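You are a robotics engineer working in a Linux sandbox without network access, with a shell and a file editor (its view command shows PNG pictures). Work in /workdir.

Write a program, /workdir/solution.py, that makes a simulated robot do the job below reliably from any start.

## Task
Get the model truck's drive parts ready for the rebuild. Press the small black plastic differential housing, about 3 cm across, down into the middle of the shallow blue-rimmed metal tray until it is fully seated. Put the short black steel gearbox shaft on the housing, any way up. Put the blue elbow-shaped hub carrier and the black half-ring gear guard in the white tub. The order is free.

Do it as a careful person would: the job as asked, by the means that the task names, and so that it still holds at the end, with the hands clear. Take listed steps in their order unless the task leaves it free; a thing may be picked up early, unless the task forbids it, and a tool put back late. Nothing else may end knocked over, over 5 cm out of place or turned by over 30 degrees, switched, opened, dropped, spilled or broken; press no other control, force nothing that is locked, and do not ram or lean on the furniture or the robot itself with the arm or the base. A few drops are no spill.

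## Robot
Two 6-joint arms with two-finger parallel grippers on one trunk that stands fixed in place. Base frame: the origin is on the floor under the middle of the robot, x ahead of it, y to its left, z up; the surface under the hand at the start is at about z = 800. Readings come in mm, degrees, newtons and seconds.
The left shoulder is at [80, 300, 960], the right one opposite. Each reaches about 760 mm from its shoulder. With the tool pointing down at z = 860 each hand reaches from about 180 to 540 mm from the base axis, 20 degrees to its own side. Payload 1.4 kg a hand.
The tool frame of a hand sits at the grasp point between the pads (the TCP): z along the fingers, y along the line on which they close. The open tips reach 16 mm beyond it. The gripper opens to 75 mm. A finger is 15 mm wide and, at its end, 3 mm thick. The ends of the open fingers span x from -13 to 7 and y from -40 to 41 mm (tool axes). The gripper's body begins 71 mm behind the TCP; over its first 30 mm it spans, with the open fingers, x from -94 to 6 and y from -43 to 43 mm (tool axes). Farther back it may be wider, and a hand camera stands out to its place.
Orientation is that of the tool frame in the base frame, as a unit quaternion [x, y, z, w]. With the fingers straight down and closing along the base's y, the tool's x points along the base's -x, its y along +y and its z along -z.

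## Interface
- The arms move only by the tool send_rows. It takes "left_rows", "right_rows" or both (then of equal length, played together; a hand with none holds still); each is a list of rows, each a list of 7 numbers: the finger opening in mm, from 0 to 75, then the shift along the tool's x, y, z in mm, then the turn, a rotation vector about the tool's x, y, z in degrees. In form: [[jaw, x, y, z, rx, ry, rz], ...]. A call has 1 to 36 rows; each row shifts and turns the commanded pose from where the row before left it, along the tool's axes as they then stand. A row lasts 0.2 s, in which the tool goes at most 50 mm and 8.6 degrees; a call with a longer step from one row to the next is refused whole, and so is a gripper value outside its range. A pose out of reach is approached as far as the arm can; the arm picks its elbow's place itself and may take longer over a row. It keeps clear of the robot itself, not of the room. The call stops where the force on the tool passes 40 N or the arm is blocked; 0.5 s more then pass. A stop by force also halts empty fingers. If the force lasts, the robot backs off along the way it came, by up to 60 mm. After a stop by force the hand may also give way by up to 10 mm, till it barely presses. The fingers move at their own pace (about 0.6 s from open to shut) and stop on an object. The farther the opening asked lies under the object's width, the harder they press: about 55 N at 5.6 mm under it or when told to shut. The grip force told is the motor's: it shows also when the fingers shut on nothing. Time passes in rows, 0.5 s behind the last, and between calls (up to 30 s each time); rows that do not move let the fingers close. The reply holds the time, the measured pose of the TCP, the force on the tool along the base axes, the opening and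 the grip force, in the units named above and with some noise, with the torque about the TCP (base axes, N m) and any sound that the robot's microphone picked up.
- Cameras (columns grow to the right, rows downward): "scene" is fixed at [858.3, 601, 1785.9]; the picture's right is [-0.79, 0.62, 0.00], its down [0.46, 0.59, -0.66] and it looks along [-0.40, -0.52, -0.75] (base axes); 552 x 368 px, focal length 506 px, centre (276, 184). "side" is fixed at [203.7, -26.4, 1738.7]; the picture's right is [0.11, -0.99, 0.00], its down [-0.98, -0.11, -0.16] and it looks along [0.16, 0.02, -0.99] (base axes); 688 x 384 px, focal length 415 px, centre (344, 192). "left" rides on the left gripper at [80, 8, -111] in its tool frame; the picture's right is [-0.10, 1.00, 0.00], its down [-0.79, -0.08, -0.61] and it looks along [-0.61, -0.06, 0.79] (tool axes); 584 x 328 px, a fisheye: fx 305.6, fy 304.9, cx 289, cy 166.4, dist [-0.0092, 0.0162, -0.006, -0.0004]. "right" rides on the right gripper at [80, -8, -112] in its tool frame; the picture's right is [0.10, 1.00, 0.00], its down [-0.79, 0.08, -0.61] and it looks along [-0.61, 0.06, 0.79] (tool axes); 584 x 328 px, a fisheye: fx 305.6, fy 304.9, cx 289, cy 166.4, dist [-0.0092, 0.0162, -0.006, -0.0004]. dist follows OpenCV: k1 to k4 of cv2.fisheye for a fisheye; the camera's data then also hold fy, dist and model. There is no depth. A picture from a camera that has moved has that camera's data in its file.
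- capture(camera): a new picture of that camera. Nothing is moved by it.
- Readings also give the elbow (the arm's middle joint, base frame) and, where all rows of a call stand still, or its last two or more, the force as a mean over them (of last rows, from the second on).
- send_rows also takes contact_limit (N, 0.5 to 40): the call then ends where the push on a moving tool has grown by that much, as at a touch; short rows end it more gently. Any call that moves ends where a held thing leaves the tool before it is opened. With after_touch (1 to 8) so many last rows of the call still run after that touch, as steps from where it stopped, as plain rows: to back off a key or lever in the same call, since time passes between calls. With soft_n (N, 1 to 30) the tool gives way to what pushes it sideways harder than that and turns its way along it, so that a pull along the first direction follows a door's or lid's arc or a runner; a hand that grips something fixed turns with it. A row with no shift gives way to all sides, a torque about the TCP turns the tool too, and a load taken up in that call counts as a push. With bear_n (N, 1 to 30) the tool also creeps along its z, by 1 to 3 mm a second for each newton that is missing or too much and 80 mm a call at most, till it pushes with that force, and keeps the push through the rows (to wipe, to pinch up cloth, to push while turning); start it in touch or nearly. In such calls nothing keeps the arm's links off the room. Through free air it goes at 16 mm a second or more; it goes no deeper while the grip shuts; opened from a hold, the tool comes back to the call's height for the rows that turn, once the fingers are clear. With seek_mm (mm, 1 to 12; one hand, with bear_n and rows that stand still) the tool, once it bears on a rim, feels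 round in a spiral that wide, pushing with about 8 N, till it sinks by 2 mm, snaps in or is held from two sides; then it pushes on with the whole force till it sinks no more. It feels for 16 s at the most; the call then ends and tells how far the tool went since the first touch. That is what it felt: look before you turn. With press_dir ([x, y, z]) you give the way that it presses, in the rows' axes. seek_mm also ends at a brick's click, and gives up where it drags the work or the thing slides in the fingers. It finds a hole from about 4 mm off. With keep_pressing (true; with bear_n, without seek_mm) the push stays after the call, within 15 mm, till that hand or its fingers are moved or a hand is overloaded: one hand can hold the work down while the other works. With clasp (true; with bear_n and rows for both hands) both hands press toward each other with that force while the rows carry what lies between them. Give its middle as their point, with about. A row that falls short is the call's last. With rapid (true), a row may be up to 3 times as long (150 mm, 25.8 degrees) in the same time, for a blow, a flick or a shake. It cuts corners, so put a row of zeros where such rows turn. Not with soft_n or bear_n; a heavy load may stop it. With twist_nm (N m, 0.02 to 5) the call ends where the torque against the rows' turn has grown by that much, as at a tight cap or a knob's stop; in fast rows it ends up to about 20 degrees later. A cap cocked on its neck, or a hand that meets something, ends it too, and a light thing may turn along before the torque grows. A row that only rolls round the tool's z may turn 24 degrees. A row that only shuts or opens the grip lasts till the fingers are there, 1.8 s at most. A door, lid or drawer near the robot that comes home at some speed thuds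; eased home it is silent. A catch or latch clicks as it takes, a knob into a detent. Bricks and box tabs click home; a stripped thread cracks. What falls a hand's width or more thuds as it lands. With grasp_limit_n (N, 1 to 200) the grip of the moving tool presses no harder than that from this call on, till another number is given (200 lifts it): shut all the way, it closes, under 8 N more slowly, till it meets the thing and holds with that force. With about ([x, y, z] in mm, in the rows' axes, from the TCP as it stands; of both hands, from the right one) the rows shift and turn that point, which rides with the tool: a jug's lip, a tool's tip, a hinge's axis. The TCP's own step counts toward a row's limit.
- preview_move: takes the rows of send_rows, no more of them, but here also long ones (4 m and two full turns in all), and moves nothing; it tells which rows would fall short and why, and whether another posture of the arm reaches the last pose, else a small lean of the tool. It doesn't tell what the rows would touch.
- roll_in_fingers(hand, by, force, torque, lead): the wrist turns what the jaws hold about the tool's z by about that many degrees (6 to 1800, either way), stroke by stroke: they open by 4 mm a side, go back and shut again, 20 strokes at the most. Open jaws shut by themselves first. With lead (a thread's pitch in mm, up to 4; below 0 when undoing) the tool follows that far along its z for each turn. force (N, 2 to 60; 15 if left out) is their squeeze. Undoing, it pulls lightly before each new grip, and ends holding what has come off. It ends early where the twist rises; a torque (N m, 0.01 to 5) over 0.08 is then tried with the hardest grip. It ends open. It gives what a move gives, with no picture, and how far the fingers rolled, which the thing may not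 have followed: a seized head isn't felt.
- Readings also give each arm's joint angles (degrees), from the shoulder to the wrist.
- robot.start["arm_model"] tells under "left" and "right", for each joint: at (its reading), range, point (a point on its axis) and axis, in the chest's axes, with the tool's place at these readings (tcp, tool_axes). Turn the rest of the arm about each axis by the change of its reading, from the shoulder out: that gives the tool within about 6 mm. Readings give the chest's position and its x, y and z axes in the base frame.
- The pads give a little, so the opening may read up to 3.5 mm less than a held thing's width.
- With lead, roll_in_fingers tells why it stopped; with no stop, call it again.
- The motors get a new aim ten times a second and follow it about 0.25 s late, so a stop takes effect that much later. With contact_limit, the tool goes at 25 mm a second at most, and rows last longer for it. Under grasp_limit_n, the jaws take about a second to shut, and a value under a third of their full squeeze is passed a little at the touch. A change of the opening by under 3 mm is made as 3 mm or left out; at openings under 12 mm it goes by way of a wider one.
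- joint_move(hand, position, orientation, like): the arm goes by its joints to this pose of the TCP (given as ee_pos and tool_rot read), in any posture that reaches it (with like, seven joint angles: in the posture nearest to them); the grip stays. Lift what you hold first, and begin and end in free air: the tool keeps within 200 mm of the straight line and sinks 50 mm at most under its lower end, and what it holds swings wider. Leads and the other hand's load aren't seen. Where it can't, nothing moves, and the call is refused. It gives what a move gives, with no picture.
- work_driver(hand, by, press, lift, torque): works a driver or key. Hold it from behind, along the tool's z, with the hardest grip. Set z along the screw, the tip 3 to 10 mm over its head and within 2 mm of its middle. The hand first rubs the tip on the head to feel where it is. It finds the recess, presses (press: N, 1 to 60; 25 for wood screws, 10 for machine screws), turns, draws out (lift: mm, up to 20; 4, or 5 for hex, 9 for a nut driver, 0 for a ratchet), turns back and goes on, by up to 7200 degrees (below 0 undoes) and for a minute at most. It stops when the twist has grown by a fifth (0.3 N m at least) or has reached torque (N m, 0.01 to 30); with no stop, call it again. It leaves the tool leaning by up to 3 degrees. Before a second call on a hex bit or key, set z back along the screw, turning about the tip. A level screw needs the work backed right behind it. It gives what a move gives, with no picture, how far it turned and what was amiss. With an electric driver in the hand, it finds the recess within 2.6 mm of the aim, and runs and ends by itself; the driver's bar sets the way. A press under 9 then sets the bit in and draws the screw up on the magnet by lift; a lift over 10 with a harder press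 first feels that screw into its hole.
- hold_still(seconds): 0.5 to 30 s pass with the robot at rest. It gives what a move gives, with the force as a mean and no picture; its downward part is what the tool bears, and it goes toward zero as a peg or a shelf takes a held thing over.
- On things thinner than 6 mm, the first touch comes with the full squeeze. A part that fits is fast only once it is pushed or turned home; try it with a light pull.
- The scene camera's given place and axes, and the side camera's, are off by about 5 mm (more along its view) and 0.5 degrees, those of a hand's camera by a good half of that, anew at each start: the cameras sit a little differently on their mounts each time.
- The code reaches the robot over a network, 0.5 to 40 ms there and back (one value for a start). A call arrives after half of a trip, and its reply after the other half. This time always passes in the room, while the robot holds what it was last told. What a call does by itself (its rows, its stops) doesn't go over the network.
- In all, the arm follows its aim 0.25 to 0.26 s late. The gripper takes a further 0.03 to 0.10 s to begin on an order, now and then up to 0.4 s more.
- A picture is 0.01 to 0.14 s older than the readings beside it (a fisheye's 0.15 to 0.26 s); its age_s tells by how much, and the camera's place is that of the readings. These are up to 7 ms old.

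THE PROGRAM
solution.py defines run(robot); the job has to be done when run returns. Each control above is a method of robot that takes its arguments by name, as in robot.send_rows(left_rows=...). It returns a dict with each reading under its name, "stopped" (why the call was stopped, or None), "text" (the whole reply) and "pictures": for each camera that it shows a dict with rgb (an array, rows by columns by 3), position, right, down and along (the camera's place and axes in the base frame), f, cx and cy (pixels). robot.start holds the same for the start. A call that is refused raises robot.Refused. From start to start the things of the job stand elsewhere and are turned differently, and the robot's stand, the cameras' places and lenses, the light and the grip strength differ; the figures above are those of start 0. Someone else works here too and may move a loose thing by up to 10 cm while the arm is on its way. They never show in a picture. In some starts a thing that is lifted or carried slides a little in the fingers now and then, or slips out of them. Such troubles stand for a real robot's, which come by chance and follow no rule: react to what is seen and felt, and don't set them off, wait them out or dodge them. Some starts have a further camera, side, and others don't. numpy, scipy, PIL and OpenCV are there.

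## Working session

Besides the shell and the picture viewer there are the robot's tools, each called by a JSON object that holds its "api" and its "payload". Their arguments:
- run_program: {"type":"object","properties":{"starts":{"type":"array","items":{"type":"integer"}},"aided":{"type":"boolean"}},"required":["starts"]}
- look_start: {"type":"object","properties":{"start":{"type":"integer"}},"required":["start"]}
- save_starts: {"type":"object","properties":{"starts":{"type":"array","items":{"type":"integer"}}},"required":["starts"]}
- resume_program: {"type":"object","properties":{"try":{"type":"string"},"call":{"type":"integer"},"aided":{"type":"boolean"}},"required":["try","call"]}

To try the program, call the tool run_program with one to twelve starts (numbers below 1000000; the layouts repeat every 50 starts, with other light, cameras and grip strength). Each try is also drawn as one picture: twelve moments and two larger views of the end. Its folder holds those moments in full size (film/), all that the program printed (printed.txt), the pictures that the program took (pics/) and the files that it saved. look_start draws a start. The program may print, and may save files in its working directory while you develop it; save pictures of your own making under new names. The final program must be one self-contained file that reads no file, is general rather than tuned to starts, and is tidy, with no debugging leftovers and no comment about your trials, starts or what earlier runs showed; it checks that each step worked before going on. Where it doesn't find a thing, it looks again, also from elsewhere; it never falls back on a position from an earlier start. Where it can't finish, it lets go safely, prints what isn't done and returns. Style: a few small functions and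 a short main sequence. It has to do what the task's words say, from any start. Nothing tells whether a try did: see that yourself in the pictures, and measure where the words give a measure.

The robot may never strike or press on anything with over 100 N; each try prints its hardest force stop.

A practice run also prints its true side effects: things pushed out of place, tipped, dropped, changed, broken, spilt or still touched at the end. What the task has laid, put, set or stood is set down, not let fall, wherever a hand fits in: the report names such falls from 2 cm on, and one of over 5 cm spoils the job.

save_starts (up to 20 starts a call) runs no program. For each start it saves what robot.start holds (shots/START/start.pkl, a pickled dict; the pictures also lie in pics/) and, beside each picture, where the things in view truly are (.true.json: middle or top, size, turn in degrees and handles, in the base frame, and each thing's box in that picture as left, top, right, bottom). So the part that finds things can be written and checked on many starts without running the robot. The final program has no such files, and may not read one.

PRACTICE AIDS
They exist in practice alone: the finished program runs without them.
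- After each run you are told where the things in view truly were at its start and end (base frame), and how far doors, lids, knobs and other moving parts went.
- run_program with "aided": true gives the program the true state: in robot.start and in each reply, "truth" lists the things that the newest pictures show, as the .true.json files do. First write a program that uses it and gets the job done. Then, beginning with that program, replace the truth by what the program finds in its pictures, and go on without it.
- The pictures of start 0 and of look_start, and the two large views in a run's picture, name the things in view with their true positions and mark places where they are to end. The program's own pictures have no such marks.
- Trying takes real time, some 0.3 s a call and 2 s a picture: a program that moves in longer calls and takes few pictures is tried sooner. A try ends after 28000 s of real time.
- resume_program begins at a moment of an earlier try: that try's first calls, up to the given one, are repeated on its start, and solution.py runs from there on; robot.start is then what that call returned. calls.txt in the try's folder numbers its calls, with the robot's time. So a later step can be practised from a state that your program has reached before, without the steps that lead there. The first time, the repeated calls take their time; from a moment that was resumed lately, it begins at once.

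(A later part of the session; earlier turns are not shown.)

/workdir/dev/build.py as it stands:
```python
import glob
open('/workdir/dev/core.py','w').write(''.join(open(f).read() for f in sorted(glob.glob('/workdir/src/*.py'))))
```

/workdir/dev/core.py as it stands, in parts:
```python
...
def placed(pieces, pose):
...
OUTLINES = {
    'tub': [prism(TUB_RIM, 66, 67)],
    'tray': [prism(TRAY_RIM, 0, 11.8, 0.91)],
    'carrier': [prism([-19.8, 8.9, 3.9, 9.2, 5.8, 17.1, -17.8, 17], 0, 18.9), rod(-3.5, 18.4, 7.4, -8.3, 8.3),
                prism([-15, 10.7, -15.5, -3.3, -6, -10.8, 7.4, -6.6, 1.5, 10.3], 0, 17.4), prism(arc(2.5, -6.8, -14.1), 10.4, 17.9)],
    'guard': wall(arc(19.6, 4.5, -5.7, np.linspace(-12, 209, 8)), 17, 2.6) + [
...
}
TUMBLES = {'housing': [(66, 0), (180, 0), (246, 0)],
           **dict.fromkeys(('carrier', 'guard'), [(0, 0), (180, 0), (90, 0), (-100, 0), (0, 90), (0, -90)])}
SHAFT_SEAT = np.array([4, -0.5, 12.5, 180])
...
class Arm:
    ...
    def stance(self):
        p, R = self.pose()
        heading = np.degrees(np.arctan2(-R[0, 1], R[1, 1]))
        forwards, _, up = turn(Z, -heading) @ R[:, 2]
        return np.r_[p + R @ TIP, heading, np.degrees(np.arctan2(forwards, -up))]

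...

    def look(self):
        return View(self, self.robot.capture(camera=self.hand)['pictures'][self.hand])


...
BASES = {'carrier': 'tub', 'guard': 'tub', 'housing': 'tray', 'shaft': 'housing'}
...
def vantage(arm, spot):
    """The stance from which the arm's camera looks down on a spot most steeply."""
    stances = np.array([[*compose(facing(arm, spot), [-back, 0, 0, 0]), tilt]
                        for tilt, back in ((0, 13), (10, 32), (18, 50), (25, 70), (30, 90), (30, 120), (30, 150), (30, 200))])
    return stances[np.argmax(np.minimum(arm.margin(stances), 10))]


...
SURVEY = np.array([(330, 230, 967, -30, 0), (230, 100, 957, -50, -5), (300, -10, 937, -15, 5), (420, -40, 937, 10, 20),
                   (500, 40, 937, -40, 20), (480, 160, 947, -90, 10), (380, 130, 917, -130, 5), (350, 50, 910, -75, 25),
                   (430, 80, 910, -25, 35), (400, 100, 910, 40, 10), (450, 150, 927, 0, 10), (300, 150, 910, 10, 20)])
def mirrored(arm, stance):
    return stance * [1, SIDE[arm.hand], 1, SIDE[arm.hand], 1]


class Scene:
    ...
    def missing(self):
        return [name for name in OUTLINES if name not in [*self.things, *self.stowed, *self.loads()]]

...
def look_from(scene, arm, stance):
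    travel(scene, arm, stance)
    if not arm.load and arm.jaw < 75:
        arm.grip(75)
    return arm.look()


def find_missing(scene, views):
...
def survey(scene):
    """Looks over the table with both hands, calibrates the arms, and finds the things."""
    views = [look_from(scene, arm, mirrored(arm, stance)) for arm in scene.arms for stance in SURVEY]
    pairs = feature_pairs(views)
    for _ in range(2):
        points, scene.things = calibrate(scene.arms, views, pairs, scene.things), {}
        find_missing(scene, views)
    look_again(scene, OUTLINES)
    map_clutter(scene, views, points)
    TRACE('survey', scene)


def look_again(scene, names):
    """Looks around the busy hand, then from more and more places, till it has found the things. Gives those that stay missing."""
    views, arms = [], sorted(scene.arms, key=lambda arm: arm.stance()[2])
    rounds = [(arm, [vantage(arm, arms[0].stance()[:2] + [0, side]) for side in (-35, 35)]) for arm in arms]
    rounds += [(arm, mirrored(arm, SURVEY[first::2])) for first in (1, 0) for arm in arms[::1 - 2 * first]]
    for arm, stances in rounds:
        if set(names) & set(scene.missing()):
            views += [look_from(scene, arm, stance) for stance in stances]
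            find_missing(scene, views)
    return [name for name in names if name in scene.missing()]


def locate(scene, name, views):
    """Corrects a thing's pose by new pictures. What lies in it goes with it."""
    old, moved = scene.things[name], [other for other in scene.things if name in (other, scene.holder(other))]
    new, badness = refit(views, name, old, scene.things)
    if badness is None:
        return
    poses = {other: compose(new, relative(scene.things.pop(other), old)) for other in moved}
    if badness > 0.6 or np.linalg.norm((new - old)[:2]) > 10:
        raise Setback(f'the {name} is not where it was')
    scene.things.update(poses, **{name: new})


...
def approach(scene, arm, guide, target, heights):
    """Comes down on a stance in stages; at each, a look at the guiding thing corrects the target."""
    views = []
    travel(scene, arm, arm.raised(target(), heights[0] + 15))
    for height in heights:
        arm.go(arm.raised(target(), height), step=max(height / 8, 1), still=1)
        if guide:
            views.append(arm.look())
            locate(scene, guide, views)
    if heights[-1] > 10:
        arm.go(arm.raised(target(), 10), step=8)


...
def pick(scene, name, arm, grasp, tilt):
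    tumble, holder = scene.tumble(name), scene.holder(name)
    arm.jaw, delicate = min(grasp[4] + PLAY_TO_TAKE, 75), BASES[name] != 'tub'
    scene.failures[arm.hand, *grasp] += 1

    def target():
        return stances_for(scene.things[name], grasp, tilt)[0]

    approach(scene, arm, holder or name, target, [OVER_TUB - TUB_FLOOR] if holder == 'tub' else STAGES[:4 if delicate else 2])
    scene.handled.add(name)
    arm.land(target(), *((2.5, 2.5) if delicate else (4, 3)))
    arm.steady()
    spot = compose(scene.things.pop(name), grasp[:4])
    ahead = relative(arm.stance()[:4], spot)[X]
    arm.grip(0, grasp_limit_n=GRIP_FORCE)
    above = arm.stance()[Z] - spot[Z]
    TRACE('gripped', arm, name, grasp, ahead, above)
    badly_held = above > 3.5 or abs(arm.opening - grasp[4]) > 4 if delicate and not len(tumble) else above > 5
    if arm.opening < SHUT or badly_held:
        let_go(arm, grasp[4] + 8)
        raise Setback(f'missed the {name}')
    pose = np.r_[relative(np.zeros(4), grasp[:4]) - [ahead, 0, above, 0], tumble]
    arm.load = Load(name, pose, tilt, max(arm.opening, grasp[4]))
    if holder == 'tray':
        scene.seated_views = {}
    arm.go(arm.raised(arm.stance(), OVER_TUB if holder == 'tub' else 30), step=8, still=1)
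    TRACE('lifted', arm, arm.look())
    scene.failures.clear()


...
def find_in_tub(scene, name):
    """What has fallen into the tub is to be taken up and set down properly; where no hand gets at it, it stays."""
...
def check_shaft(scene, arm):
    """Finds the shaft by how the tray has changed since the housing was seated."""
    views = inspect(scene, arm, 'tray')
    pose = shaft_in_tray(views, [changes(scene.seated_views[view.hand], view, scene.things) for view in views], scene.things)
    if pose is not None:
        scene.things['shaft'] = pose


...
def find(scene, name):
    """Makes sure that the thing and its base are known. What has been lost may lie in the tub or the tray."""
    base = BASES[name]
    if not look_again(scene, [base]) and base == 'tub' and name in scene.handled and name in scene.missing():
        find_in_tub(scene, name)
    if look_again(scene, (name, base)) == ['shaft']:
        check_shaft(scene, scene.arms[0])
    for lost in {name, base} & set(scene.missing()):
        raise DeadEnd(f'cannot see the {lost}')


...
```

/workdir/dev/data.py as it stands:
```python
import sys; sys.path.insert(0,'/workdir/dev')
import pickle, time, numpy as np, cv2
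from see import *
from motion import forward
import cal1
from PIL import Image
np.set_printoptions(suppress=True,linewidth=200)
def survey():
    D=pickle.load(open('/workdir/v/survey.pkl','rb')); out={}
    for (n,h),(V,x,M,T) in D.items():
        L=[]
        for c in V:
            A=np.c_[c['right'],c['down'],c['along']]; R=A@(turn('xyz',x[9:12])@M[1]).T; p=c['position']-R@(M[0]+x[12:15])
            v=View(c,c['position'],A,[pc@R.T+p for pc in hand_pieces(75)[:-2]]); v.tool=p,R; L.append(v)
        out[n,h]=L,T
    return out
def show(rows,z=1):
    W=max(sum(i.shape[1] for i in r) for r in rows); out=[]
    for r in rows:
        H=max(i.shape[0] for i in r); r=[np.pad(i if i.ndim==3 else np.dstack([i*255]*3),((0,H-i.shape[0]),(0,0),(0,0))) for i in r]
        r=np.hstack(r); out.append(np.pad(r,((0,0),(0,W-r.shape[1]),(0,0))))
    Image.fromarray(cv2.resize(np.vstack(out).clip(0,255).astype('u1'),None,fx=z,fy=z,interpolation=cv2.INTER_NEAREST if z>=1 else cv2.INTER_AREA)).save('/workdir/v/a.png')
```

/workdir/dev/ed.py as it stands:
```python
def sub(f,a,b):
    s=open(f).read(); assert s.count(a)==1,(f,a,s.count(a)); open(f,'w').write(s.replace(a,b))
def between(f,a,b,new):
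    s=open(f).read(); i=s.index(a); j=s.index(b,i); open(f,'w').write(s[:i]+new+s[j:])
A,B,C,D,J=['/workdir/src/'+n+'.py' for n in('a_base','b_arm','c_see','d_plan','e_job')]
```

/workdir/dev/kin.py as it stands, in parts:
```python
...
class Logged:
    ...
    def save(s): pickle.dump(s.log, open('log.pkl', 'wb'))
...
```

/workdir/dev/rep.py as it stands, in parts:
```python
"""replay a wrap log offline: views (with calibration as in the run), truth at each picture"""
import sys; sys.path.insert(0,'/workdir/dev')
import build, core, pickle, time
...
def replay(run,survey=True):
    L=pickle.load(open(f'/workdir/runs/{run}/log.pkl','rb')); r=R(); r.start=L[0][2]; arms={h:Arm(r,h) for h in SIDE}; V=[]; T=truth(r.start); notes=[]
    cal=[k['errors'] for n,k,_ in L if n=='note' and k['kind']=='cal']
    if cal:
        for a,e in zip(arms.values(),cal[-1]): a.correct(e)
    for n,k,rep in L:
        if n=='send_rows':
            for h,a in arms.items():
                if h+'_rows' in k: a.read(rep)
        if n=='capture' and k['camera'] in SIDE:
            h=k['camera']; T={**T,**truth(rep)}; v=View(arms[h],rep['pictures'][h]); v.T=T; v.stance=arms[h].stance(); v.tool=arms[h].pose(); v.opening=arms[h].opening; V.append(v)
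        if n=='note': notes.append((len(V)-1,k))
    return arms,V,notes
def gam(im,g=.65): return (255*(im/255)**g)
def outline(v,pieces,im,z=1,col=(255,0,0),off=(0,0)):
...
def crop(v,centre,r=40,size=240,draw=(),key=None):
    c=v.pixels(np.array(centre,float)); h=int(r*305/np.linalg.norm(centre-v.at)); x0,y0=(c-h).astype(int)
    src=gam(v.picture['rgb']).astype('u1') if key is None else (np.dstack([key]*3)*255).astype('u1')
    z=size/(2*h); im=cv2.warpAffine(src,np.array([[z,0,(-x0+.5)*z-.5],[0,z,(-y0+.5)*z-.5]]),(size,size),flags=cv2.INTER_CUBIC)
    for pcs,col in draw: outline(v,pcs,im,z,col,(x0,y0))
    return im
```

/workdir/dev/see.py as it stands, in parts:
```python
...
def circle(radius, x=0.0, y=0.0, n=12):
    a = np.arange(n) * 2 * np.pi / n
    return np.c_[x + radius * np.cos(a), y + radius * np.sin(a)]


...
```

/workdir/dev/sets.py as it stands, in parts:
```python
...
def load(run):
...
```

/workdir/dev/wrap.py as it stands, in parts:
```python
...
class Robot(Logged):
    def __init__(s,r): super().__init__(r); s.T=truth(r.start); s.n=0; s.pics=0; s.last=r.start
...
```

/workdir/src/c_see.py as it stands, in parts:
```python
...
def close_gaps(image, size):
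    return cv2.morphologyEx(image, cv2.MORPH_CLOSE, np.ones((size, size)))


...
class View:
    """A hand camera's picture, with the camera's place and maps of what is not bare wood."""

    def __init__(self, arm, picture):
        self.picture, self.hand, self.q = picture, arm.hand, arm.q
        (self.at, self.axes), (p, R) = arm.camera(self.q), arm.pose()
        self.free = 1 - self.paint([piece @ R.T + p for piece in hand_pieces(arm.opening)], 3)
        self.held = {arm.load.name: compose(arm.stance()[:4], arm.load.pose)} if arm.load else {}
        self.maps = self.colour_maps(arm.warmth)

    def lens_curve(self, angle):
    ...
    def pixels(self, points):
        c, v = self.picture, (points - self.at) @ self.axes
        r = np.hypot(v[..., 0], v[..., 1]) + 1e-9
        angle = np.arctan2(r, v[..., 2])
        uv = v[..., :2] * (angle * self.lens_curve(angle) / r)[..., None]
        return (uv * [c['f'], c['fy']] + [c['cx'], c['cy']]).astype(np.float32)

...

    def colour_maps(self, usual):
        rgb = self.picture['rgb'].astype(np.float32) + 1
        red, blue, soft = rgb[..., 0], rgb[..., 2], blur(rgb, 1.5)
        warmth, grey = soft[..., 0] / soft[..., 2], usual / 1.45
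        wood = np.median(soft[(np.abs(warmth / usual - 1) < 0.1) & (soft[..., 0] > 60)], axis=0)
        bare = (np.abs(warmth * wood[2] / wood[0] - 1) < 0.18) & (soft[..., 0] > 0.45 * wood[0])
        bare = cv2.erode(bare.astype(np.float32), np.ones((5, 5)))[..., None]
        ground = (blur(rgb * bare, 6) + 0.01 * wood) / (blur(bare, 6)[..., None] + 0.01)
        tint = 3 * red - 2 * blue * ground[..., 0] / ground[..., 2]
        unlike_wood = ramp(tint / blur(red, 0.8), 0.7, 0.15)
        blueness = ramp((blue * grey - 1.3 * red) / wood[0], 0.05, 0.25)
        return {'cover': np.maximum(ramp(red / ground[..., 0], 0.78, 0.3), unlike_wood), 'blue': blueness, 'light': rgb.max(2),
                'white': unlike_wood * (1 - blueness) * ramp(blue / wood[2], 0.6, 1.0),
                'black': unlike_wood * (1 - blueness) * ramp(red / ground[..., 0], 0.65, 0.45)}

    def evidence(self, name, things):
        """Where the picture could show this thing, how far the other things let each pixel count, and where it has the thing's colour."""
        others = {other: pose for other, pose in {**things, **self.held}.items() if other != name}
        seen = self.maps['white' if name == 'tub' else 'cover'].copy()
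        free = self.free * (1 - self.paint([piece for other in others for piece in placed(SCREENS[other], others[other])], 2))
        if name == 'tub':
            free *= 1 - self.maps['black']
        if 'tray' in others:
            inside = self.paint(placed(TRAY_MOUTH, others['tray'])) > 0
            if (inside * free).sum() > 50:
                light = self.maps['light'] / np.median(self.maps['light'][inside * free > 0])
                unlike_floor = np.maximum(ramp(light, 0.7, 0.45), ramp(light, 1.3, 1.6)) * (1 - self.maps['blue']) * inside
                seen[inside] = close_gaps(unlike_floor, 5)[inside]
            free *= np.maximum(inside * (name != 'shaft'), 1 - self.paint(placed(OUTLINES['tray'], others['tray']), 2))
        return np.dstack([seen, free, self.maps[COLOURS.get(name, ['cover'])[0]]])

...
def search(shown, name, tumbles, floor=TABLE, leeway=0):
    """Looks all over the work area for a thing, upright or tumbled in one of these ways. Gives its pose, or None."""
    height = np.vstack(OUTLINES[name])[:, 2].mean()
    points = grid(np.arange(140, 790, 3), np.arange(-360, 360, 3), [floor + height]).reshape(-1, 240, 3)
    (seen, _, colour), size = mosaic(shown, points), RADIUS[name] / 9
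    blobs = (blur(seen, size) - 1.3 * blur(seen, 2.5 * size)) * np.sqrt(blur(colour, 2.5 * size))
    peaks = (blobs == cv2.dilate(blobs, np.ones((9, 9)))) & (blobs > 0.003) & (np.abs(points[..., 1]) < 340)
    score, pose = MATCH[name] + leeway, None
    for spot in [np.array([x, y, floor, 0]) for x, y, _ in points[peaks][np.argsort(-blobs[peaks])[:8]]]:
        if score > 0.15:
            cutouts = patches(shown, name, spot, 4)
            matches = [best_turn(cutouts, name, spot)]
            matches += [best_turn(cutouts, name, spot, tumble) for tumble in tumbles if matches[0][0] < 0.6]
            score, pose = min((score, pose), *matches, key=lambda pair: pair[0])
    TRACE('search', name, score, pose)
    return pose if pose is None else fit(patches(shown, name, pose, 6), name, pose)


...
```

{"api": "run_program", "payload": {"starts": [86,79,21], "aided": true}}

```text
start 86: the program ran to its end; ended at 2025 s after 565 calls; force stops 0; side effects: gear guard was let fall 3 cm into its place; picture: runs/055_start86/film.png
truly, at the start (base frame, mm): differential housing middle [314.0, 72.0, 806.0], turned 145.0 degrees; blue parts tray top [534.0, 55.0, 802.0], turned 116.0 degrees; gearbox shaft middle [298.0, -39.0, 805.0], turned -10.0 degrees; blue hub carrier middle [417.0, 26.0, 808.0], turned -29.0 degrees; screw tub middle [493.0, -81.0, 834.0], turned -106.0 degrees; gear guard middle [461.0, 162.0, 810.0], turned -28.0 degrees; 8 mm socket screw middle [515.0, 324.0, 804.0], turned -90.0 degrees; swollen battery pack middle [525.0, -300.0, 815.0], turned -85.0 degrees; wire offcut middle [530.0, 265.0, 804.0], turned -90.0 degrees; front right wheel hub middle [517.0, 409.0, 854.0], turned to 0.0 degrees (shut 0.0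, open 360.0); outer pack socket middle [576.0, 308.0, 806.0], turned -16.0 degrees; wire offcut middle [570.0, 246.0, 804.0], turned -90.0 degrees; black battery lead middle [593.0, 386.0, 852.0]; red battery lead middle [599.0, 384.0, 853.0]; slanted shim middle [625.0, 360.0, 804.0], turned -108.0 degrees; wide wedge shim middle [631.0, 343.0, 804.0], turned -90.0 degrees
truly, at the end (base frame, mm): differential housing middle [314.0, 72.0, 806.0], turned 145.0 degrees; blue parts tray top [534.0, 55.0, 802.0], turned 116.0 degrees; gearbox shaft middle [298.0, -39.0, 805.0], turned -10.0 degrees; blue hub carrier middle [560.0, -36.0, 812.0], turned 54.0 degrees; screw tub middle [543.0, -51.0, 834.0], turned -107.0 degrees; gear guard middle [446.0, 216.0, 809.0], turned 61.0 degrees; front right wheel hub middle [517.0, 409.0, 854.0], turned to 0.0 degrees (shut 0.0, open 360.0); swollen battery pack middle [525.0, -300.0, 815.0], turned -85.0 degrees; wire offcut middle [530.0, 265.0, 804.0], turned -90.0 degrees; black battery lead middle [593.0, 386.0, 852.0]; red battery lead middle [599.0, 384.0, 853.0]; black power lead middle [594.0, 484.0, 873.0]; red power lead middle [599.0, 477.0, 877.0]; front outer door latch middle [592.0, 497.0, 869.0], turned to 0.0 degrees (shut 0.0, open 90.0); outer pack socket middle [576.0, 308.0, 806.0], turned -16.0 degrees; red power lead middle [607.0, 506.0, 884.0]
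truly, parts that move: front right wheel hub turns from 0 (shut) to 360 (open) degrees: 0 at the start, 0 to 0 on the way, 0 at the end; steering wheel turns from -35 (shut) to 35 (open) degrees: -0 at the start, -0 to -0 on the way, -0 at the end; transmitter power switch slides from 0 (shut) to 8 (open) mm: 0 at the start, 0 to 0 on the way, 0 at the end; front outer door latch turns from 0 (shut) to 90 (open) degrees: 0 at the start, 0 to 0 on the way, 0 at the end; outer battery door turns from 0 (shut) to 90 (open) degrees: 90 at the start, 90 to 90 on the way, 90 at the end; throttle trigger slides from 0 (shut) to 12 (open) mm: -0 at the start, -0 to -0 on the way, -0 at the end

start 79: the program ran to its end; ended at 606 s after 203 calls; force stops 0; side effects: none; picture: runs/055_start79/film.png
truly, at the start (base frame, mm): differential housing middle [346.0, 71.0, 806.0], turned 176.0 degrees; blue parts tray top [542.0, 35.0, 802.0], turned 75.0 degrees; gearbox shaft middle [363.0, -56.0, 805.0], turned -135.0 degrees; blue hub carrier middle [233.0, 35.0, 808.0], turned -23.0 degrees; screw tub middle [483.0, -122.0, 834.0], turned -104.0 degrees; gear guard middle [546.0, 127.0, 810.0], turned 41.0 degrees; swollen battery pack middle [525.0, -300.0, 815.0], turned -85.0 degrees; 8 mm socket screw middle [515.0, 324.0, 804.0], turned -90.0 degrees; wire offcut middle [530.0, 265.0, 804.0], turned -90.0 degrees; front right wheel hub middle [517.0, 409.0, 854.0], turned to 0.0 degrees (shut 0.0, open 360.0); outer pack socket middle [576.0, 308.0, 806.0], turned -16.0 degrees; wire offcut middle [570.0, 246.0, 804.0], turned -90.0 degrees; black battery lead middle [593.0, 386.0, 852.0]; red battery lead middle [599.0, 384.0, 853.0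]; slanted shim middle [625.0, 360.0, 804.0], turned -108.0 degrees; wire offcut middle [512.0, 511.0, 804.0], turned -90.0 degrees
truly, at the end (base frame, mm): differential housing middle [346.0, 71.0, 806.0], turned 176.0 degrees; blue parts tray top [542.0, 35.0, 802.0], turned 75.0 degrees; gearbox shaft middle [363.0, -56.0, 805.0], turned -135.0 degrees; blue hub carrier middle [233.0, 23.0, 814.0], turned -93.0 degrees; screw tub middle [483.0, -122.0, 834.0], turned -104.0 degrees; gear guard middle [494.0, -120.0, 822.0], turned -4.0 degrees; front right wheel hub middle [517.0, 409.0, 854.0], turned to 0.0 degrees (shut 0.0, open 360.0); 8 mm socket screw middle [515.0, 324.0, 804.0], turned -90.0 degrees; swollen battery pack middle [525.0, -300.0, 815.0], turned -85.0 degrees; wire offcut middle [530.0, 265.0, 804.0], turned -90.0 degrees; black battery lead middle [593.0, 386.0, 852.0]; red battery lead middle [599.0, 384.0, 853.0]; black power lead middle [594.0, 484.0, 873.0]; red power lead middle [599.0, 477.0, 877.0]; front outer door latch middle [592.0, 497.0, 869.0], turned to 0.0 degrees (shut 0.0, open 90.0); outer pack socket middle [576.0, 308.0, 806.0], turned -16.0 degrees
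truly, parts that move: front right wheel hub turns from 0 (shut) to 360 (open) degrees: 0 at the start, 0 to 0 on the way, 0 at the end; steering wheel turns from -35 (shut) to 35 (open) degrees: -0 at the start, -0 to -0 on the way, -0 at the end; transmitter power switch slides from 0 (shut) to 8 (open) mm: 0 at the start, 0 to 0 on the way, 0 at the end; front outer door latch turns from 0 (shut) to 90 (open) degrees: 0 at the start, 0 to 0 on the way, 0 at the end; outer battery door turns from 0 (shut) to 90 (open) degrees: 90 at the start, 90 to 90 on the way, 90 at the end; throttle trigger slides from 0 (shut) to 12 (open) mm: -0 at the start, -0 to -0 on the way, -0 at the end

start 21: the program ran to its end; ended at 3610 s after 819 calls; force stops 0; side effects: hub carrier was dropped, not set down; gear guard was dropped, not set down; blue hub carrier was let fall 80 cm into its place; gear guard was let fall 5 cm into its place; picture: runs/055_start21/film.png
truly, at the start (base frame, mm): differential housing middle [457.0, 139.0, 806.0], turned -74.0 degrees; blue parts tray top [491.0, 13.0, 802.0], turned -16.0 degrees; gearbox shaft middle [376.0, -148.0, 805.0], turned 149.0 degrees; blue hub carrier middle [252.0, 81.0, 808.0], turned -158.0 degrees; screw tub middle [506.0, -87.0, 834.0], turned -88.0 degrees; gear guard middle [579.0, 215.0, 810.0], turned 143.0 degrees; swollen battery pack middle [525.0, -250.0, 815.0], turned -85.0 degrees; wire offcut middle [530.0, 315.0, 804.0], turned -90.0 degrees; 8 mm socket screw middle [515.0, 374.0, 804.0], turned -90.0 degrees; wire offcut middle [570.0, 296.0, 804.0], turned -90.0 degrees; front right wheel hub middle [517.0, 459.0, 854.0], turned to 0.0 degrees (shut 0.0, open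 360.0); outer pack socket middle [576.0, 358.0, 806.0], turned -16.0 degrees; black battery lead middle [593.0, 436.0, 852.0]; red battery lead middle [599.0, 434.0, 853.0]; open tin of tip tinner middle [645.0, -265.0, 805.0], turned -90.0 degrees; wide wedge shim middle [631.0, 393.0, 804.0], turned -90.0 degrees
truly, at the end (base frame, mm): differential housing middle [457.0, 139.0, 806.0], turned -74.0 degrees; blue parts tray top [491.0, 13.0, 802.0], turned -16.0 degrees; gearbox shaft middle [376.0, -148.0, 805.0], turned 149.0 degrees; blue hub carrier middle [89.0, 147.0, 54.0], turned -28.0 degrees; screw tub middle [506.0, -87.0, 834.0], turned -88.0 degrees; gear guard middle [574.0, 247.0, 811.0], turned 156.0 degrees; front right wheel hub middle [517.0, 459.0, 854.0], turned to 0.0 degrees (shut 0.0, open 360.0); 8 mm socket screw middle [515.0, 374.0, 804.0], turned -90.0 degrees; wire offcut middle [530.0, 315.0, 804.0], turned -90.0 degrees; swollen battery pack middle [525.0, -250.0, 815.0], turned -85.0 degrees; wire offcut middle [512.0, 561.0, 804.0], turned -90.0 degrees; black battery lead middle [593.0, 436.0, 852.0]; outer pack socket middle [576.0, 358.0, 806.0], turned -16.0 degrees; red battery lead middle [599.0, 434.0, 853.0]; wire offcut middle [570.0, 296.0, 804.0], turned -90.0 degrees; black power lead middle [594.0, 534.0, 873.0]
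truly, parts that move: front right wheel hub turns from 0 (shut) to 360 (open) degrees: 0 at the start, 0 to 0 on the way, 0 at the end; steering wheel turns from -35 (shut) to 35 (open) degrees: -0 at the start, -0 to -0 on the way, -0 at the end; transmitter power switch slides from 0 (shut) to 8 (open) mm: 0 at the start, 0 to 0 on the way, 0 at the end; throttle trigger slides from 0 (shut) to 12 (open) mm: -0 at the start, -0 to -0 on the way, -0 at the end
```

```bash
cd /workdir; for s in 79; do echo == $s; grep -v "refit\| land\|lifted" runs/055_start$s/trace.txt | cut -c1-170 | sed -n 2,70p; done; for s in 86; do echo == $s; grep -v "refit\| land\|lifted" runs/055_start$s/trace.txt | cut -c1-150 | sed -n 2,60p; done
```

```text
== 79
c50 p23 PLAN guard 4.9 left [-15.1  -5.7  13.  270.    4. ] 34 tub [12. 12.  6. 40.]
c59 p25  gripped b70 4.2 [-0.8 -1.9] [0.1 0.7 0.4 1.4] tilt 2
FAULT dropped guard
c72 p28   in tub guard 0.89936614
c76 p30 search guard 0.13 [550.8 113.  800.   34.9] err [-2.2 -2.   0.  -4.1] tilt 0
c76 p30 PLAN guard 4.9 left [ 14.3  11.3  13.  330.    4. ] 40 tub [  6. -18.   6.   0.]
the guard is not where it was
c90 p34   in tub guard 0.4770182
c94 p36 search guard 0.06 [477.7 134.7 800.  398.9] err [-1.3 -1.3  0.   0.9] tilt 0
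c94 p36 PLAN guard 3.3 right [  1.1  13.6  13.  370.    4. ] 34 tub [18.  0.  6. 40.]
c105 p38  gripped b33 6.2 [ 1.6 -2.6] [ 3.3 -1.7 -0.2 -2.3] tilt 1
FAULT dropped guard
c118 p41   in tub guard 0.4357886
c122 p43 search guard 0.07 [473.6 118.4 800.  754. ] err [-2.4 -1.6 -0.   1. ] tilt 0
c122 p43 PLAN guard 2.9 right [-10.5   6.9  13.  410.    4. ] 34 tub [ 18. -12.   6. 300.]
c132 p45  gripped b38 4.9 [1.9 0.9] [ 2.3 -1.9 -1.4 -4.9] tilt 2
FAULT dropped guard
c145 p48   in tub guard 1.3597881
c149 p50 search guard 0.26 [457.8 117.6 800.  366.3 -99.6  16.1] err [-3.2 -9.4 10.   1.3] tilt 98
c149 p50 PLAN guard 3.3 right [ 3.3  5.3 21.9 15.  27.4] 34 tub [ 12.  -6.   6. 340.]
TUMBLED guard 98.0
c158 p52  gripped b40 18.3 [-1.7 -4.6] [ 5.5  3.8 -8.8 17. ] tilt 92
c160 p53 PLAN guard 2.8 right [ 1.7  4.8 17.4 15.  27.4] 34 tub [ 12.  -6.   6. 340.]
c167 p55  placed b88 17.7 [ 4.1  4.5 -6.  18.8] tilt 89
c170 p55  released guard rel [ -4.6  10.2  -6.  100. ] tilt 98.0
c177 p57   in tub guard 2503.56
c177 p57 PLAN carrier 10.3 right [-3.  1.  8.  0. 31.] 10 tub [  0. -24.  25.  80.]
c185 p59  gripped b87 30.9 [ 1.2 -0.2] [-1.2  1.2 -0.7  2.1] tilt 0
FAULT dropped carrier
c198 p62   in tub carrier 0.0
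c202 p64 search carrier 0.28 [784.3  62.5 800.  515. ] err [ 551.3   39.5   11.  -112. ] tilt 90
c202 p64 PLAN carrier inf left [ -0.1   0.4   7.4 120.   30.8] 0 tub [-24. -12.   6.   0.]
the carrier cannot be brought to the tub
c202 p64 PLAN carrier inf left [ -0.1   0.4   7.4 120.   30.8] 0 tub [-24. -12.   6.   0.]
the carrier cannot be brought to the tub
c202 p64 PLAN carrier inf left [ -0.1   0.4   7.4 120.   30.8] 0 tub [-24. -12.   6.   0.]
the carrier cannot be brought to the tub
The guard is in its place.
The carrier is NOT in its place.
calls 203 pics 65 t 605.7 real 1088
== 86
c50 p23 search tub 0.28 [539.9 -51.3 800.    1.7] err [-3.1 -0.3 -0.   0. ] tilt 0
c50 p23 survey tub [-4.3 -1.6] tray [-1.   0.5] carrier [-1.1 -1.6] guard [-1.8  0.2] housing [-1.1 -0.7] shaft [-1.  -0.7]
c50 p23 PLAN guard 2.9 right [-15.1  -5.7  13.  450.    4. ] 34 tub [ 18. -18.   6. 260.]
c59 p25  gripped b37 10.6 [-1.5 -6.6] [ 4.9 -3.5 -1.1  3.2] tilt 1
FAULT dropped guard
c72 p28   in tub guard 59.306458
c76 p30 search guard 0.29 [470.2 171.7 800.  381.8] err [-1.8  1.7  0.   1.8] tilt 0
c76 p30 PLAN guard 3.5 left [-15.1  -5.7  13.  270.    4. ] 34 tub [12. 12.  6. 60.]
c85 p32  gripped b96 3.2 [ 1.1 -0.3] [ 1.2  0.7  0.1 -3.2] tilt 3
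FAULT dropped guard
c98 p35   in tub guard 18.478249
c102 p37 search guard 0.35 None 
c108 p39 search guard 0.35 None 
c120 p45 search guard 0.32 [445.9 186.7 800.   87.8 207.  -44. ] err [ 4.9  0.7 17.   9.8] tilt 118
c120 p45 PLAN guard 3.9 left [ -5.9  10.7  20.5 330.   36.1] 34 tub [ 18. -18.   6.   0.]
TUMBLED guard 118.0
c128 p47  gripped b101 0.0 [-0.7  0.9] [  6.4   9.1 -17.3 -21. ] tilt 118
missed the guard
c138 p49   in tub guard 22.683662
c142 p51 search guard 0.35 None 
c148 p53 search guard 0.35 None 
c160 p59 search guard 0.35 None 
c174 p65 search guard 0.35 None 
c186 p71 search guard 0.35 None 
c199 p77 search guard 0.35 None 
cannot see the guard
c199 p77 PLAN carrier 3.6 right [-7. 13.  8. 90. 24.] 27 tub [  6.  -6.   6. 300.]
c208 p79  gripped b74 25.1 [ 0.2 -3.2] [ 4.7 -0.6  0.5  3.2] tilt 0
FAULT dropped carrier
c220 p82   in tub carrier 0.0
c224 p84 search carrier 0.08 [414.1  23.2 800.  337.1] err [-0.9 -1.8  0.   1.1] tilt 0
c224 p84 search guard 0.35 None 
c224 p84 PLAN carrier 3.7 right [-7. 13.  8. 90. 24.] 27 tub [  6.  -6.   6. 300.]
c232 p86  gripped b74 25.2 [ 0.1 -0.7] [ 3.  -1.6  0.7  4.3] tilt 0
FAULT dropped carrier
c244 p89   in tub carrier 0.0
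c248 p91 search carrier 0.09 [410.9  16.9 800.  371.8] err [-1.1 -1.1  0.  -2.2] tilt 0
c248 p91 search guard 0.35 None 
c248 p91 PLAN carrier 3.6 right [-3.  1.  8.  0. 31.] 27 tub [18. 12.  6. 40.]
c256 p93  gripped b78 30.5 [-1.3 -2.3] [1.  0.4 1.3 0.3] tilt 0
FAULT dropped carrier
c268 p96   in tub carrier 0.0
c272 p98 search carrier 0.09 [417.8  18.5 800.    0.6] err [-1.2 -1.5 -0.  -1.4] tilt 0
c272 p98 search guard 0.35 None 
c272 p98 PLAN carrier 3.7 right [-3.  1.  8.  0. 31.] 27 tub [18. 12.  6. 40.]
c280 p100  gripped b72 30.5 [-0.4 -2.3] [0.6 0.7 1.1 0.4] tilt 0
c282 p101 PLAN carrier 3.2 right [-3.4  1.   5.7  0.  31. ] 27 tub [18. 12.  6. 40.]
c289 p103  placed b40 30.5 [-0.1 -0.3  3.1  0.5] tilt 0
c292 p103  released carrier rel [-19.3  11.9   4.  161. ] tilt 0.0
c300 p105   in tub carrier 2226.1616
c308 p107   in tub guard 29.466703
c312 p109 search guard 0.35 None 
c317 p111 search guard 0.35 None 
c329 p117 search guard 0.35 None 
c343 p123 search guard 0.35 None 
c355 p129 search guard 0.35 None 
c368 p135 search guard 0.35 [450.7 187.8 800.   49.1 221.3 -43.5] err [ 4.7 -3.2 17.   2.1] tilt 118
c368 p135 PLAN guard 5.7 left [ -5.9  10.7  20.1 330.   36.9] 34 tub [  6. -18.  12. 340.]
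c376 p137  gripped b108 0.0 [0.6 3.8] [  3.   10.2 -18.6 -17.1] tilt 118
```

```bash
cd /workdir && grep -v "refit\| land\|lifted\|None $\|in tub" runs/055_start21/trace.txt | cut -c1-150 | sed -n 2,48p; tail -1 runs/055_start21/trace.txt;  tail -1 runs/055_start86/trace.txt
```

```text
c50 p23 PLAN guard 3.2 left [-15.1  -5.7  13.  270.    4. ] 34 tub [18.  0.  6. 40.]
c60 p25  gripped b44 4.5 [-0.5 -3.7] [-0.2 -1.4 -0.1  2. ] tilt 0
FAULT dropped guard
c95 p38 search guard 0.11 [572.9 219.2 800.  501.5] err [-0.1  0.2 -0.  -1.5] tilt 0
c95 p38 PLAN guard 3.2 left [-15.1  -5.7  13.  270.    4. ] 34 tub [18.  0.  6. 40.]
c104 p40  gripped b49 5.2 [-1.1 -2.8] [-0.4 -1.4 -0.2  5.5] tilt 1
FAULT dropped guard
cannot see the guard
c177 p71 PLAN carrier 2.5 right [ -7.  13.   8. 270.  24.] 20 tub [ 18.  12.   6. 100.]
c186 p73  gripped b82 25.5 [-0.3 -0.2] [-4.1 -2.2 -0.5 -2.4] tilt 0
FAULT dropped carrier
c257 p104 search carrier 0.29 [204.2 135.3 800.  388.3] err [0.2 0.3 0.  0.3] tilt 0
c257 p104 PLAN carrier 19.3 right [-3.  1.  8.  0. 31.] 27 tub [18. 12.  6. 40.]
the carrier is not where it was
c327 p135 search carrier 0.29 [204.2 135.4 800.  388. ] err [ 0.2  0.4  0.  -0. ] tilt 0
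c327 p135 PLAN carrier 22.0 left [ -3.   1.   8. 180.  31.] 20 None [380.  20. 800. 135.]
the carrier is not where it was
c400 p166 search carrier 0.29 [204.4 135.1 800.   28.5] err [0.4 0.1 0.  0.5] tilt 0
c400 p166 PLAN carrier 22.9 right [-3.  1.  8.  0. 31.] 27 tub [12. 18.  6. 60.]
the carrier is not where it was
c470 p197 search carrier 0.29 [204.3 135.2 800.  388.9] err [0.3 0.2 0.  0.9] tilt 0
c470 p197 PLAN carrier 8.2 right [ -0.1  -0.1   7.4 330.   35.7] 10 tub [-6. -6.  6. 60.]
c479 p199  gripped b58 30.4 [-0.6 -0.1] [ 4.1 -1.7 -1.7  3.6] tilt 0
  ! 483 None heard: thud
FAULT dropped carrier
cannot see the carrier
cannot see the guard
cannot see the carrier
cannot see the guard
cannot see the carrier
The guard is NOT in its place.
The carrier is NOT in its place.
calls 819 pics 351 t 3610.2 real 7662
calls 819 pics 351 t 3610.2 real 7662
calls 565 pics 198 t 2025.3 real 3547
```

```bash
cd /workdir
cat > dev/mk055.py <<'E'
import sys; sys.path.insert(0,'/workdir/dev')
from rep import *
out={}
for run,name,lo,hi in (('055_start79','carrier',63,65),('055_start86','guard',36,46),('055_start86','guard',50,78),('055_start21','guard',44,72),('055_start21','carrier',77,106)):
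    if out.get('run')!=run: arms,V,notes=replay(run); out['run']=run
    things=[k['things'] for j,k in notes if k['kind']=='refit' and j<=lo][-1]; things={n:p for n,p in things.items() if n!=name}
    vs=V[lo:hi]
    out[run[-2:],name,lo]=(vs,things,vs[-1].T[name]); print(run,name,lo,len(vs),vs[-1].T[name],list(things))
del out['run']; pickle.dump(out,open('/workdir/v/set055.pkl','wb'))
E
python dev/mk055.py && cat > dev/v055.py <<'E'
import sys; sys.path.insert(0,'/workdir/dev')
from rep import *
S=pickle.load(open('/workdir/v/set055.pkl','rb')); rows=[]
for (r,name,lo),(vs,things,T) in S.items():
    if lo==50: continue
    c=np.r_[T[:2],810]; ok=[v for v in vs if 20<v.pixels(c)[0]<564 and 20<v.pixels(c)[1]<308 and v.free[int(v.pixels(c)[1]),int(v.pixels(c)[0])]>0]
    ok=sorted(ok,key=lambda v:np.linalg.norm(v.at-c))[:3]; print(r,name,len(ok),[int(np.linalg.norm(v.at-c)) for v in ok])
    ims=[im for v in ok for im in (crop(v,c,55,170),crop(v,c,55,170,key=v.evidence(name,things)[...,0]))]
    rows.append(np.hstack(ims+[np.zeros((170,170,3),'u1')]*(6-len(ims))))
from PIL import Image; Image.fromarray(np.vstack(rows)).save('/workdir/v/intub.png')
E
python dev/v055.py
```

```text
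055_start79 carrier 63 2 [233.  23. 789. -93.  90.] ['tray', 'housing', 'shaft', 'tub']
055_start86 guard 36 10 [441. 186. 783.  78. 118.] ['tray', 'carrier', 'housing', 'shaft', 'tub']
055_start86 guard 50 28 [446. 191. 783.  47. 118.] ['tray', 'carrier', 'housing', 'shaft', 'tub']
055_start21 guard 44 28 [574. 247. 799. 156.   4.] ['tray', 'carrier', 'housing', 'shaft', 'tub']
055_start21 carrier 77 29 [204. 135. 800.  28.   0.] ['tray', 'housing', 'shaft', 'tub']
79 carrier 0 []
86 guard 3 [280, 322, 353]
21 guard 3 [320, 381, 395]
21 carrier 3 [194, 328, 372]
```

View /workdir/v/intub.png

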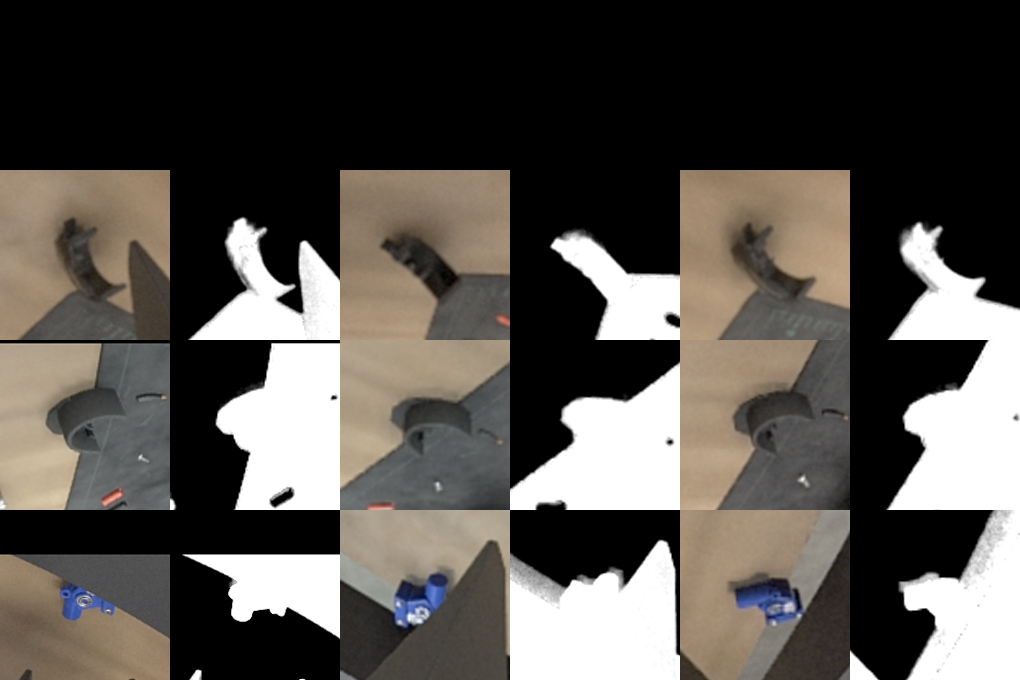

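```bash
cd /workdir && cat > dev/stable.py <<'E'
import sys; sys.path.insert(0,'/workdir/dev')
from rep import *
from scipy.spatial import ConvexHull
rng=np.random.default_rng(0)
for name in ('guard','carrier'):
    P=np.vstack(OUTLINES[name]); hs=[ConvexHull(p) for p in OUTLINES[name]]
    pts=rng.uniform(P.min(0),P.max(0),(100000,3)); ins=np.any([(pts@h.equations[:,:3].T+h.equations[:,3]<0).all(1) for h in hs],0); com=pts[ins].mean(0)
    Q=P-com; D=rng.normal(size=(600,3)); D/=np.linalg.norm(D,axis=1,keepdims=True)
    H=lambda D:(D@Q.T).max(-1)
    for it in range(600):
        N=D[:,None]+rng.normal(size=(len(D),12,3))*(.06 if it<400 else .01); N/=np.linalg.norm(N,axis=2,keepdims=True); N=np.concatenate([D[:,None],N],1)
        D=N[np.arange(len(D)),H(N).argmin(1)]
    cl=[]
    for d in D:
        for c in cl:
            if c[0]@d>.99: c[1]+=1; break
        else: cl.append([d,1])
    print(name,'com',com)
    for d,n in sorted(cl,key=lambda c:-c[1]):
        u=-d; pitch=-np.degrees(np.arcsin(u[0])); roll=np.degrees(np.arctan2(u[1],u[2]))
        print('  %.2f tilt %.0f roll %.0f pitch %.0f h %.1f'%(n/len(D),np.degrees(np.arccos(u[2])),roll,pitch,H(d)))
E
python dev/stable.py; grep -h "search" runs/053_start56/trace.txt | cut -c1-140; cat runs/040*/trace.txt 2>/dev/null | grep -o "tilt [0-9]*" | sort | uniq -c | sort -k3 -n | awk '$3>12' | tr '\n' ' '; python - <<'E'
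import pickle,sys; sys.path.insert(0,'/workdir/dev')
import core
S=pickle.load(open('/workdir/v/dropset.pkl','rb'))
print([(n,t[4]) for r,n,v,th,t in S if t[4]>12])
E
```

```text
guard com [2.7 3.4 5.5]
  0.37 tilt 0 roll -0 pitch -0 h 5.5
  0.23 tilt 180 roll 180 pitch -0 h 11.5
  0.14 tilt 90 roll -90 pitch 33 h 14.2
  0.14 tilt 122 roll -122 pitch -7 h 15.3
  0.12 tilt 90 roll 90 pitch 12 h 18.4
carrier com [-2.5  1.8  8.9]
  0.32 tilt 0 roll -0 pitch 0 h 8.9
  0.29 tilt 178 roll 178 pitch 0 h 9.7
  0.14 tilt 90 roll 90 pitch -61 h 13.8
  0.12 tilt 90 roll -90 pitch 55 h 15.6
  0.10 tilt 90 roll -90 pitch -0 h 15.3
  0.02 tilt 62 roll 56 pitch -33 h 14.8
c104 p35 search guard 0.35 None 
c109 p37 search guard 0.31 [698.5 -18.7 800.  330.8] err [ 136.5   51.3   -4.  -138.2] tilt 0
      1 tilt 14      14 tilt 20       1 tilt 21       1 tilt 22      15 tilt 27      12 tilt 34       4 tilt 40 [('housing', np.float64(180.0)), ('guard', np.float64(22.0)), ('housing', np.float64(66.0)), ('shaft', np.float64(45.0)), ('guard', np.float64(112.0)), ('housing', np.float64(66.0)), ('shaft', np.float64(135.0)), ('carrier', np.float64(90.0)), ('guard', np.float64(98.0)), ('shaft', np.float64(45.0)), ('carrier', np.float64(178.0)), ('housing', np.float64(115.0)), ('housing', np.float64(66.0)), ('carrier', np.float64(178.0)), ('guard', np.float64(180.0))]
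```

```bash
cd /workdir && cp -r src v/src_055 && python - <<'E'
import sys; sys.path.insert(0,'dev')
from ed import *
sub(A,"""TUMBLES = {'housing': [(66, 0), (180, 0), (246, 0)],
           **dict.fromkeys(('carrier', 'guard'), [(0, 0), (180, 0), (90, 0), (-100, 0), (0, 90), (0, -90)])}""",
"""TUMBLES = {'housing': [(66, 0), (180, 0), (246, 0)], 'carrier': [(0, 0), (178, 0), (90, -61), (-90, 55), (-90, 0)],
           'guard': [(0, 0), (180, 0), (-95, 33), (-118, -7), (90, 12)]}""")
sub(B,"""    def look(self):
        return View(self, self.robot.capture(camera=self.hand)['pictures'][self.hand])""","""    def look(self, clutter):
        return View(self, self.robot.capture(camera=self.hand)['pictures'][self.hand], clutter)""")
sub(C,"def __init__(self, arm, picture):","def __init__(self, arm, picture, clutter):")
sub(C,"""        self.maps = self.colour_maps(arm.warmth)
""","""        self.maps, self.clutter = self.colour_maps(arm.warmth), self.paint_dots(clutter, 9)
""")
sub(C,"""    def colour_maps(""","""    def paint_dots(self, points, radius):
        mask = np.zeros_like(self.free)
        for (u, v), length in zip(self.pixels(points), np.linalg.norm(points - self.at, axis=1)):
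            cv2.circle(mask, (int(u), int(v)), int(radius * self.picture['f'] / length), 1, -1)
        return mask

    def colour_maps(""")
sub(C,"""            free *= 1 - self.maps['black']
""","""            free *= 1 - self.maps['black']
        elif name == 'carrier':
            seen *= cv2.dilate(close_gaps(self.maps['blue'], 15), np.ones((7, 7)))
        elif name != 'tray':
            free *= 1 - self.clutter * seen
""")
sub(C,"np.arange(140, 790, 3)","np.arange(140, 720, 3)")
sub(J,"    return arm.look()","    return arm.look(scene.clutter)")
sub(J,"views.append(arm.look())","views.append(arm.look(scene.clutter))")
sub(J,"TRACE('lifted', arm, arm.look())","TRACE('lifted', arm)")
between(J,"def look_again(","def locate(",'''def lookouts(scene):
    """Rounds of stances to look from: around the hand that is at work, then all over the table."""
    arms = sorted(scene.arms, key=lambda arm: arm.stance()[2])
    rounds = [(arm, [vantage(arm, arms[0].stance()[:2] + [0, side]) for side in (-35, 35)]) for arm in arms]
    return rounds + [(arm, mirrored(arm, SURVEY[first::2])) for first in (1, 0) for arm in arms[::1 - 2 * first]]


def look_again(scene, names, rounds):
    """Looks from more and more places, till it has found the things. Gives those that stay missing."""
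    views = []
    for arm, stances in rounds:
        if set(names) & set(scene.missing()):
            views += [look_from(scene, arm, stance) for stance in stances]
            find_missing(scene, views)
    return [name for name in names if name in scene.missing()]


''')
sub(J,"look_again(scene, OUTLINES)","look_again(scene, OUTLINES, lookouts(scene))")
between(J,"    base = BASES[name]\n    if not look_again","        check_shaft(scene, scene.arms[0])","""    base, rounds = BASES[name], lookouts(scene)
    if not look_again(scene, [base], rounds) and base == 'tub' and name in scene.handled and name in scene.missing():
        find_in_tub(scene, name)
    if look_again(scene, (name, base), rounds) == ['shaft']:
""")
sub('dev/rep.py',"v=View(arms[h],rep['pictures'][h]);","v=View(arms[h],rep['pictures'][h],clutter);")
sub('dev/rep.py',"V=[]; T=","V=[]; clutter=np.zeros((0,3)); T=")
sub('dev/rep.py',"        if n=='note': notes.append((len(V)-1,k))","        if n=='note':\n            notes.append((len(V)-1,k))\n            if k['kind']=='survey': clutter=k['clutter']")
E
python dev/build.py; grep -n "'lifted'" dev/wrap.py | cut -c1-80; python dev/mk055.py >/dev/null; cat > dev/t055.py <<'E'
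import sys; sys.path.insert(0,'/workdir/dev')
from rep import *
S=pickle.load(open('/workdir/v/set055.pkl','rb')); rows=[]
for (r,name,lo),(vs,things,T) in S.items():
    for n in (2,4,10,28):
        if n>len(vs): continue
        shown=[(v,v.evidence(name,things)) for v in vs[:n]]; got=[]; core.TRACE=lambda k,*a: got.append(a[1]); t0=time.time()
        pose=search(shown,name,TUMBLES[name],leeway=.2); print(r,name,lo,n,'%.2f'%got[-1],pose,T,'%.0fs'%(time.time()-t0))
    c=np.r_[T[:2],810]; ok=[v for v in vs if 20<v.pixels(c)[0]<564 and 20<v.pixels(c)[1]<308 and v.free[int(v.pixels(c)[1]),int(v.pixels(c)[0])]>0]
    ok=sorted(ok,key=lambda v:np.linalg.norm(v.at-c))[:3]
    ims=[im for v in ok for im in (crop(v,c,55,170,[(placed(OUTLINES[name],pose),(255,0,0))] if pose is not None else []),crop(v,c,55,170,key=(lambda e:e[...,0]*e[...,1]+.5*(1-e[...,1]))(v.evidence(name,things))))]
    if ims: rows.append(np.hstack(ims+[np.zeros((170,170,3),'u1')]*(6-len(ims))))
from PIL import Image; Image.fromarray(np.vstack(rows)).save('/workdir/v/intub.png')
E
python dev/t055.py
```

```text
46:        elif k=='lifted': robot.note(kind='lifted',load=tuple(a[0].load)); pr
79 carrier 63 2 0.43 [554.8  86.3 800.  308.3] [233.  23. 789. -93.  90.] 2s
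86 guard 36 2 0.18 [ 445.7  181.5  800.   431.8 -130.3  -48.7] [441. 186. 783.  78. 118.] 9s
86 guard 36 4 0.18 [ 445.7  181.5  800.   431.8 -130.3  -48.7] [441. 186. 783.  78. 118.] 7s
86 guard 36 10 0.12 [ 445.4  183.2  800.    74.2 -131.2  -46. ] [441. 186. 783.  78. 118.] 7s
86 guard 50 2 0.15 [ 448.7  184.4  800.   404.5 -122.8  -46.1] [446. 191. 783.  47. 118.] 4s
86 guard 50 4 0.15 [ 448.7  184.4  800.   404.5 -122.8  -46.1] [446. 191. 783.  47. 118.] 4s
86 guard 50 10 0.17 [ 449.   186.3  800.    45.5 -133.1  -46.3] [446. 191. 783.  47. 118.] 10s
86 guard 50 28 0.19 [ 447.3  186.2  800.    43.1 -130.8  -46.3] [446. 191. 783.  47. 118.] 14s
21 guard 44 2 0.50 [ 543.3 -313.9  800.   138.9] [574. 247. 799. 156.   4.] 2s
21 guard 44 4 0.55 None [574. 247. 799. 156.   4.] 1s
21 guard 44 10 0.08 [576.3 248.1 800.  505. ] [574. 247. 799. 156.   4.] 6s
21 guard 44 28 0.09 [571.5 245.5 800.  164.9  -7.9  -3.1] [574. 247. 799. 156.   4.] 7s
21 carrier 77 2 0.41 [512.2 -27.1 800.  292.4] [204. 135. 800.  28.   0.] 3s
21 carrier 77 4 0.50 None [204. 135. 800.  28.   0.] 2s
21 carrier 77 10 0.30 [204.9 136.1 800.  380.   32.7  -8.2] [204. 135. 800.  28.   0.] 5s
21 carrier 77 28 0.20 [204.  135.7 800.   22.7  25.4  -7.4] [204. 135. 800.  28.   0.] 7s
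```

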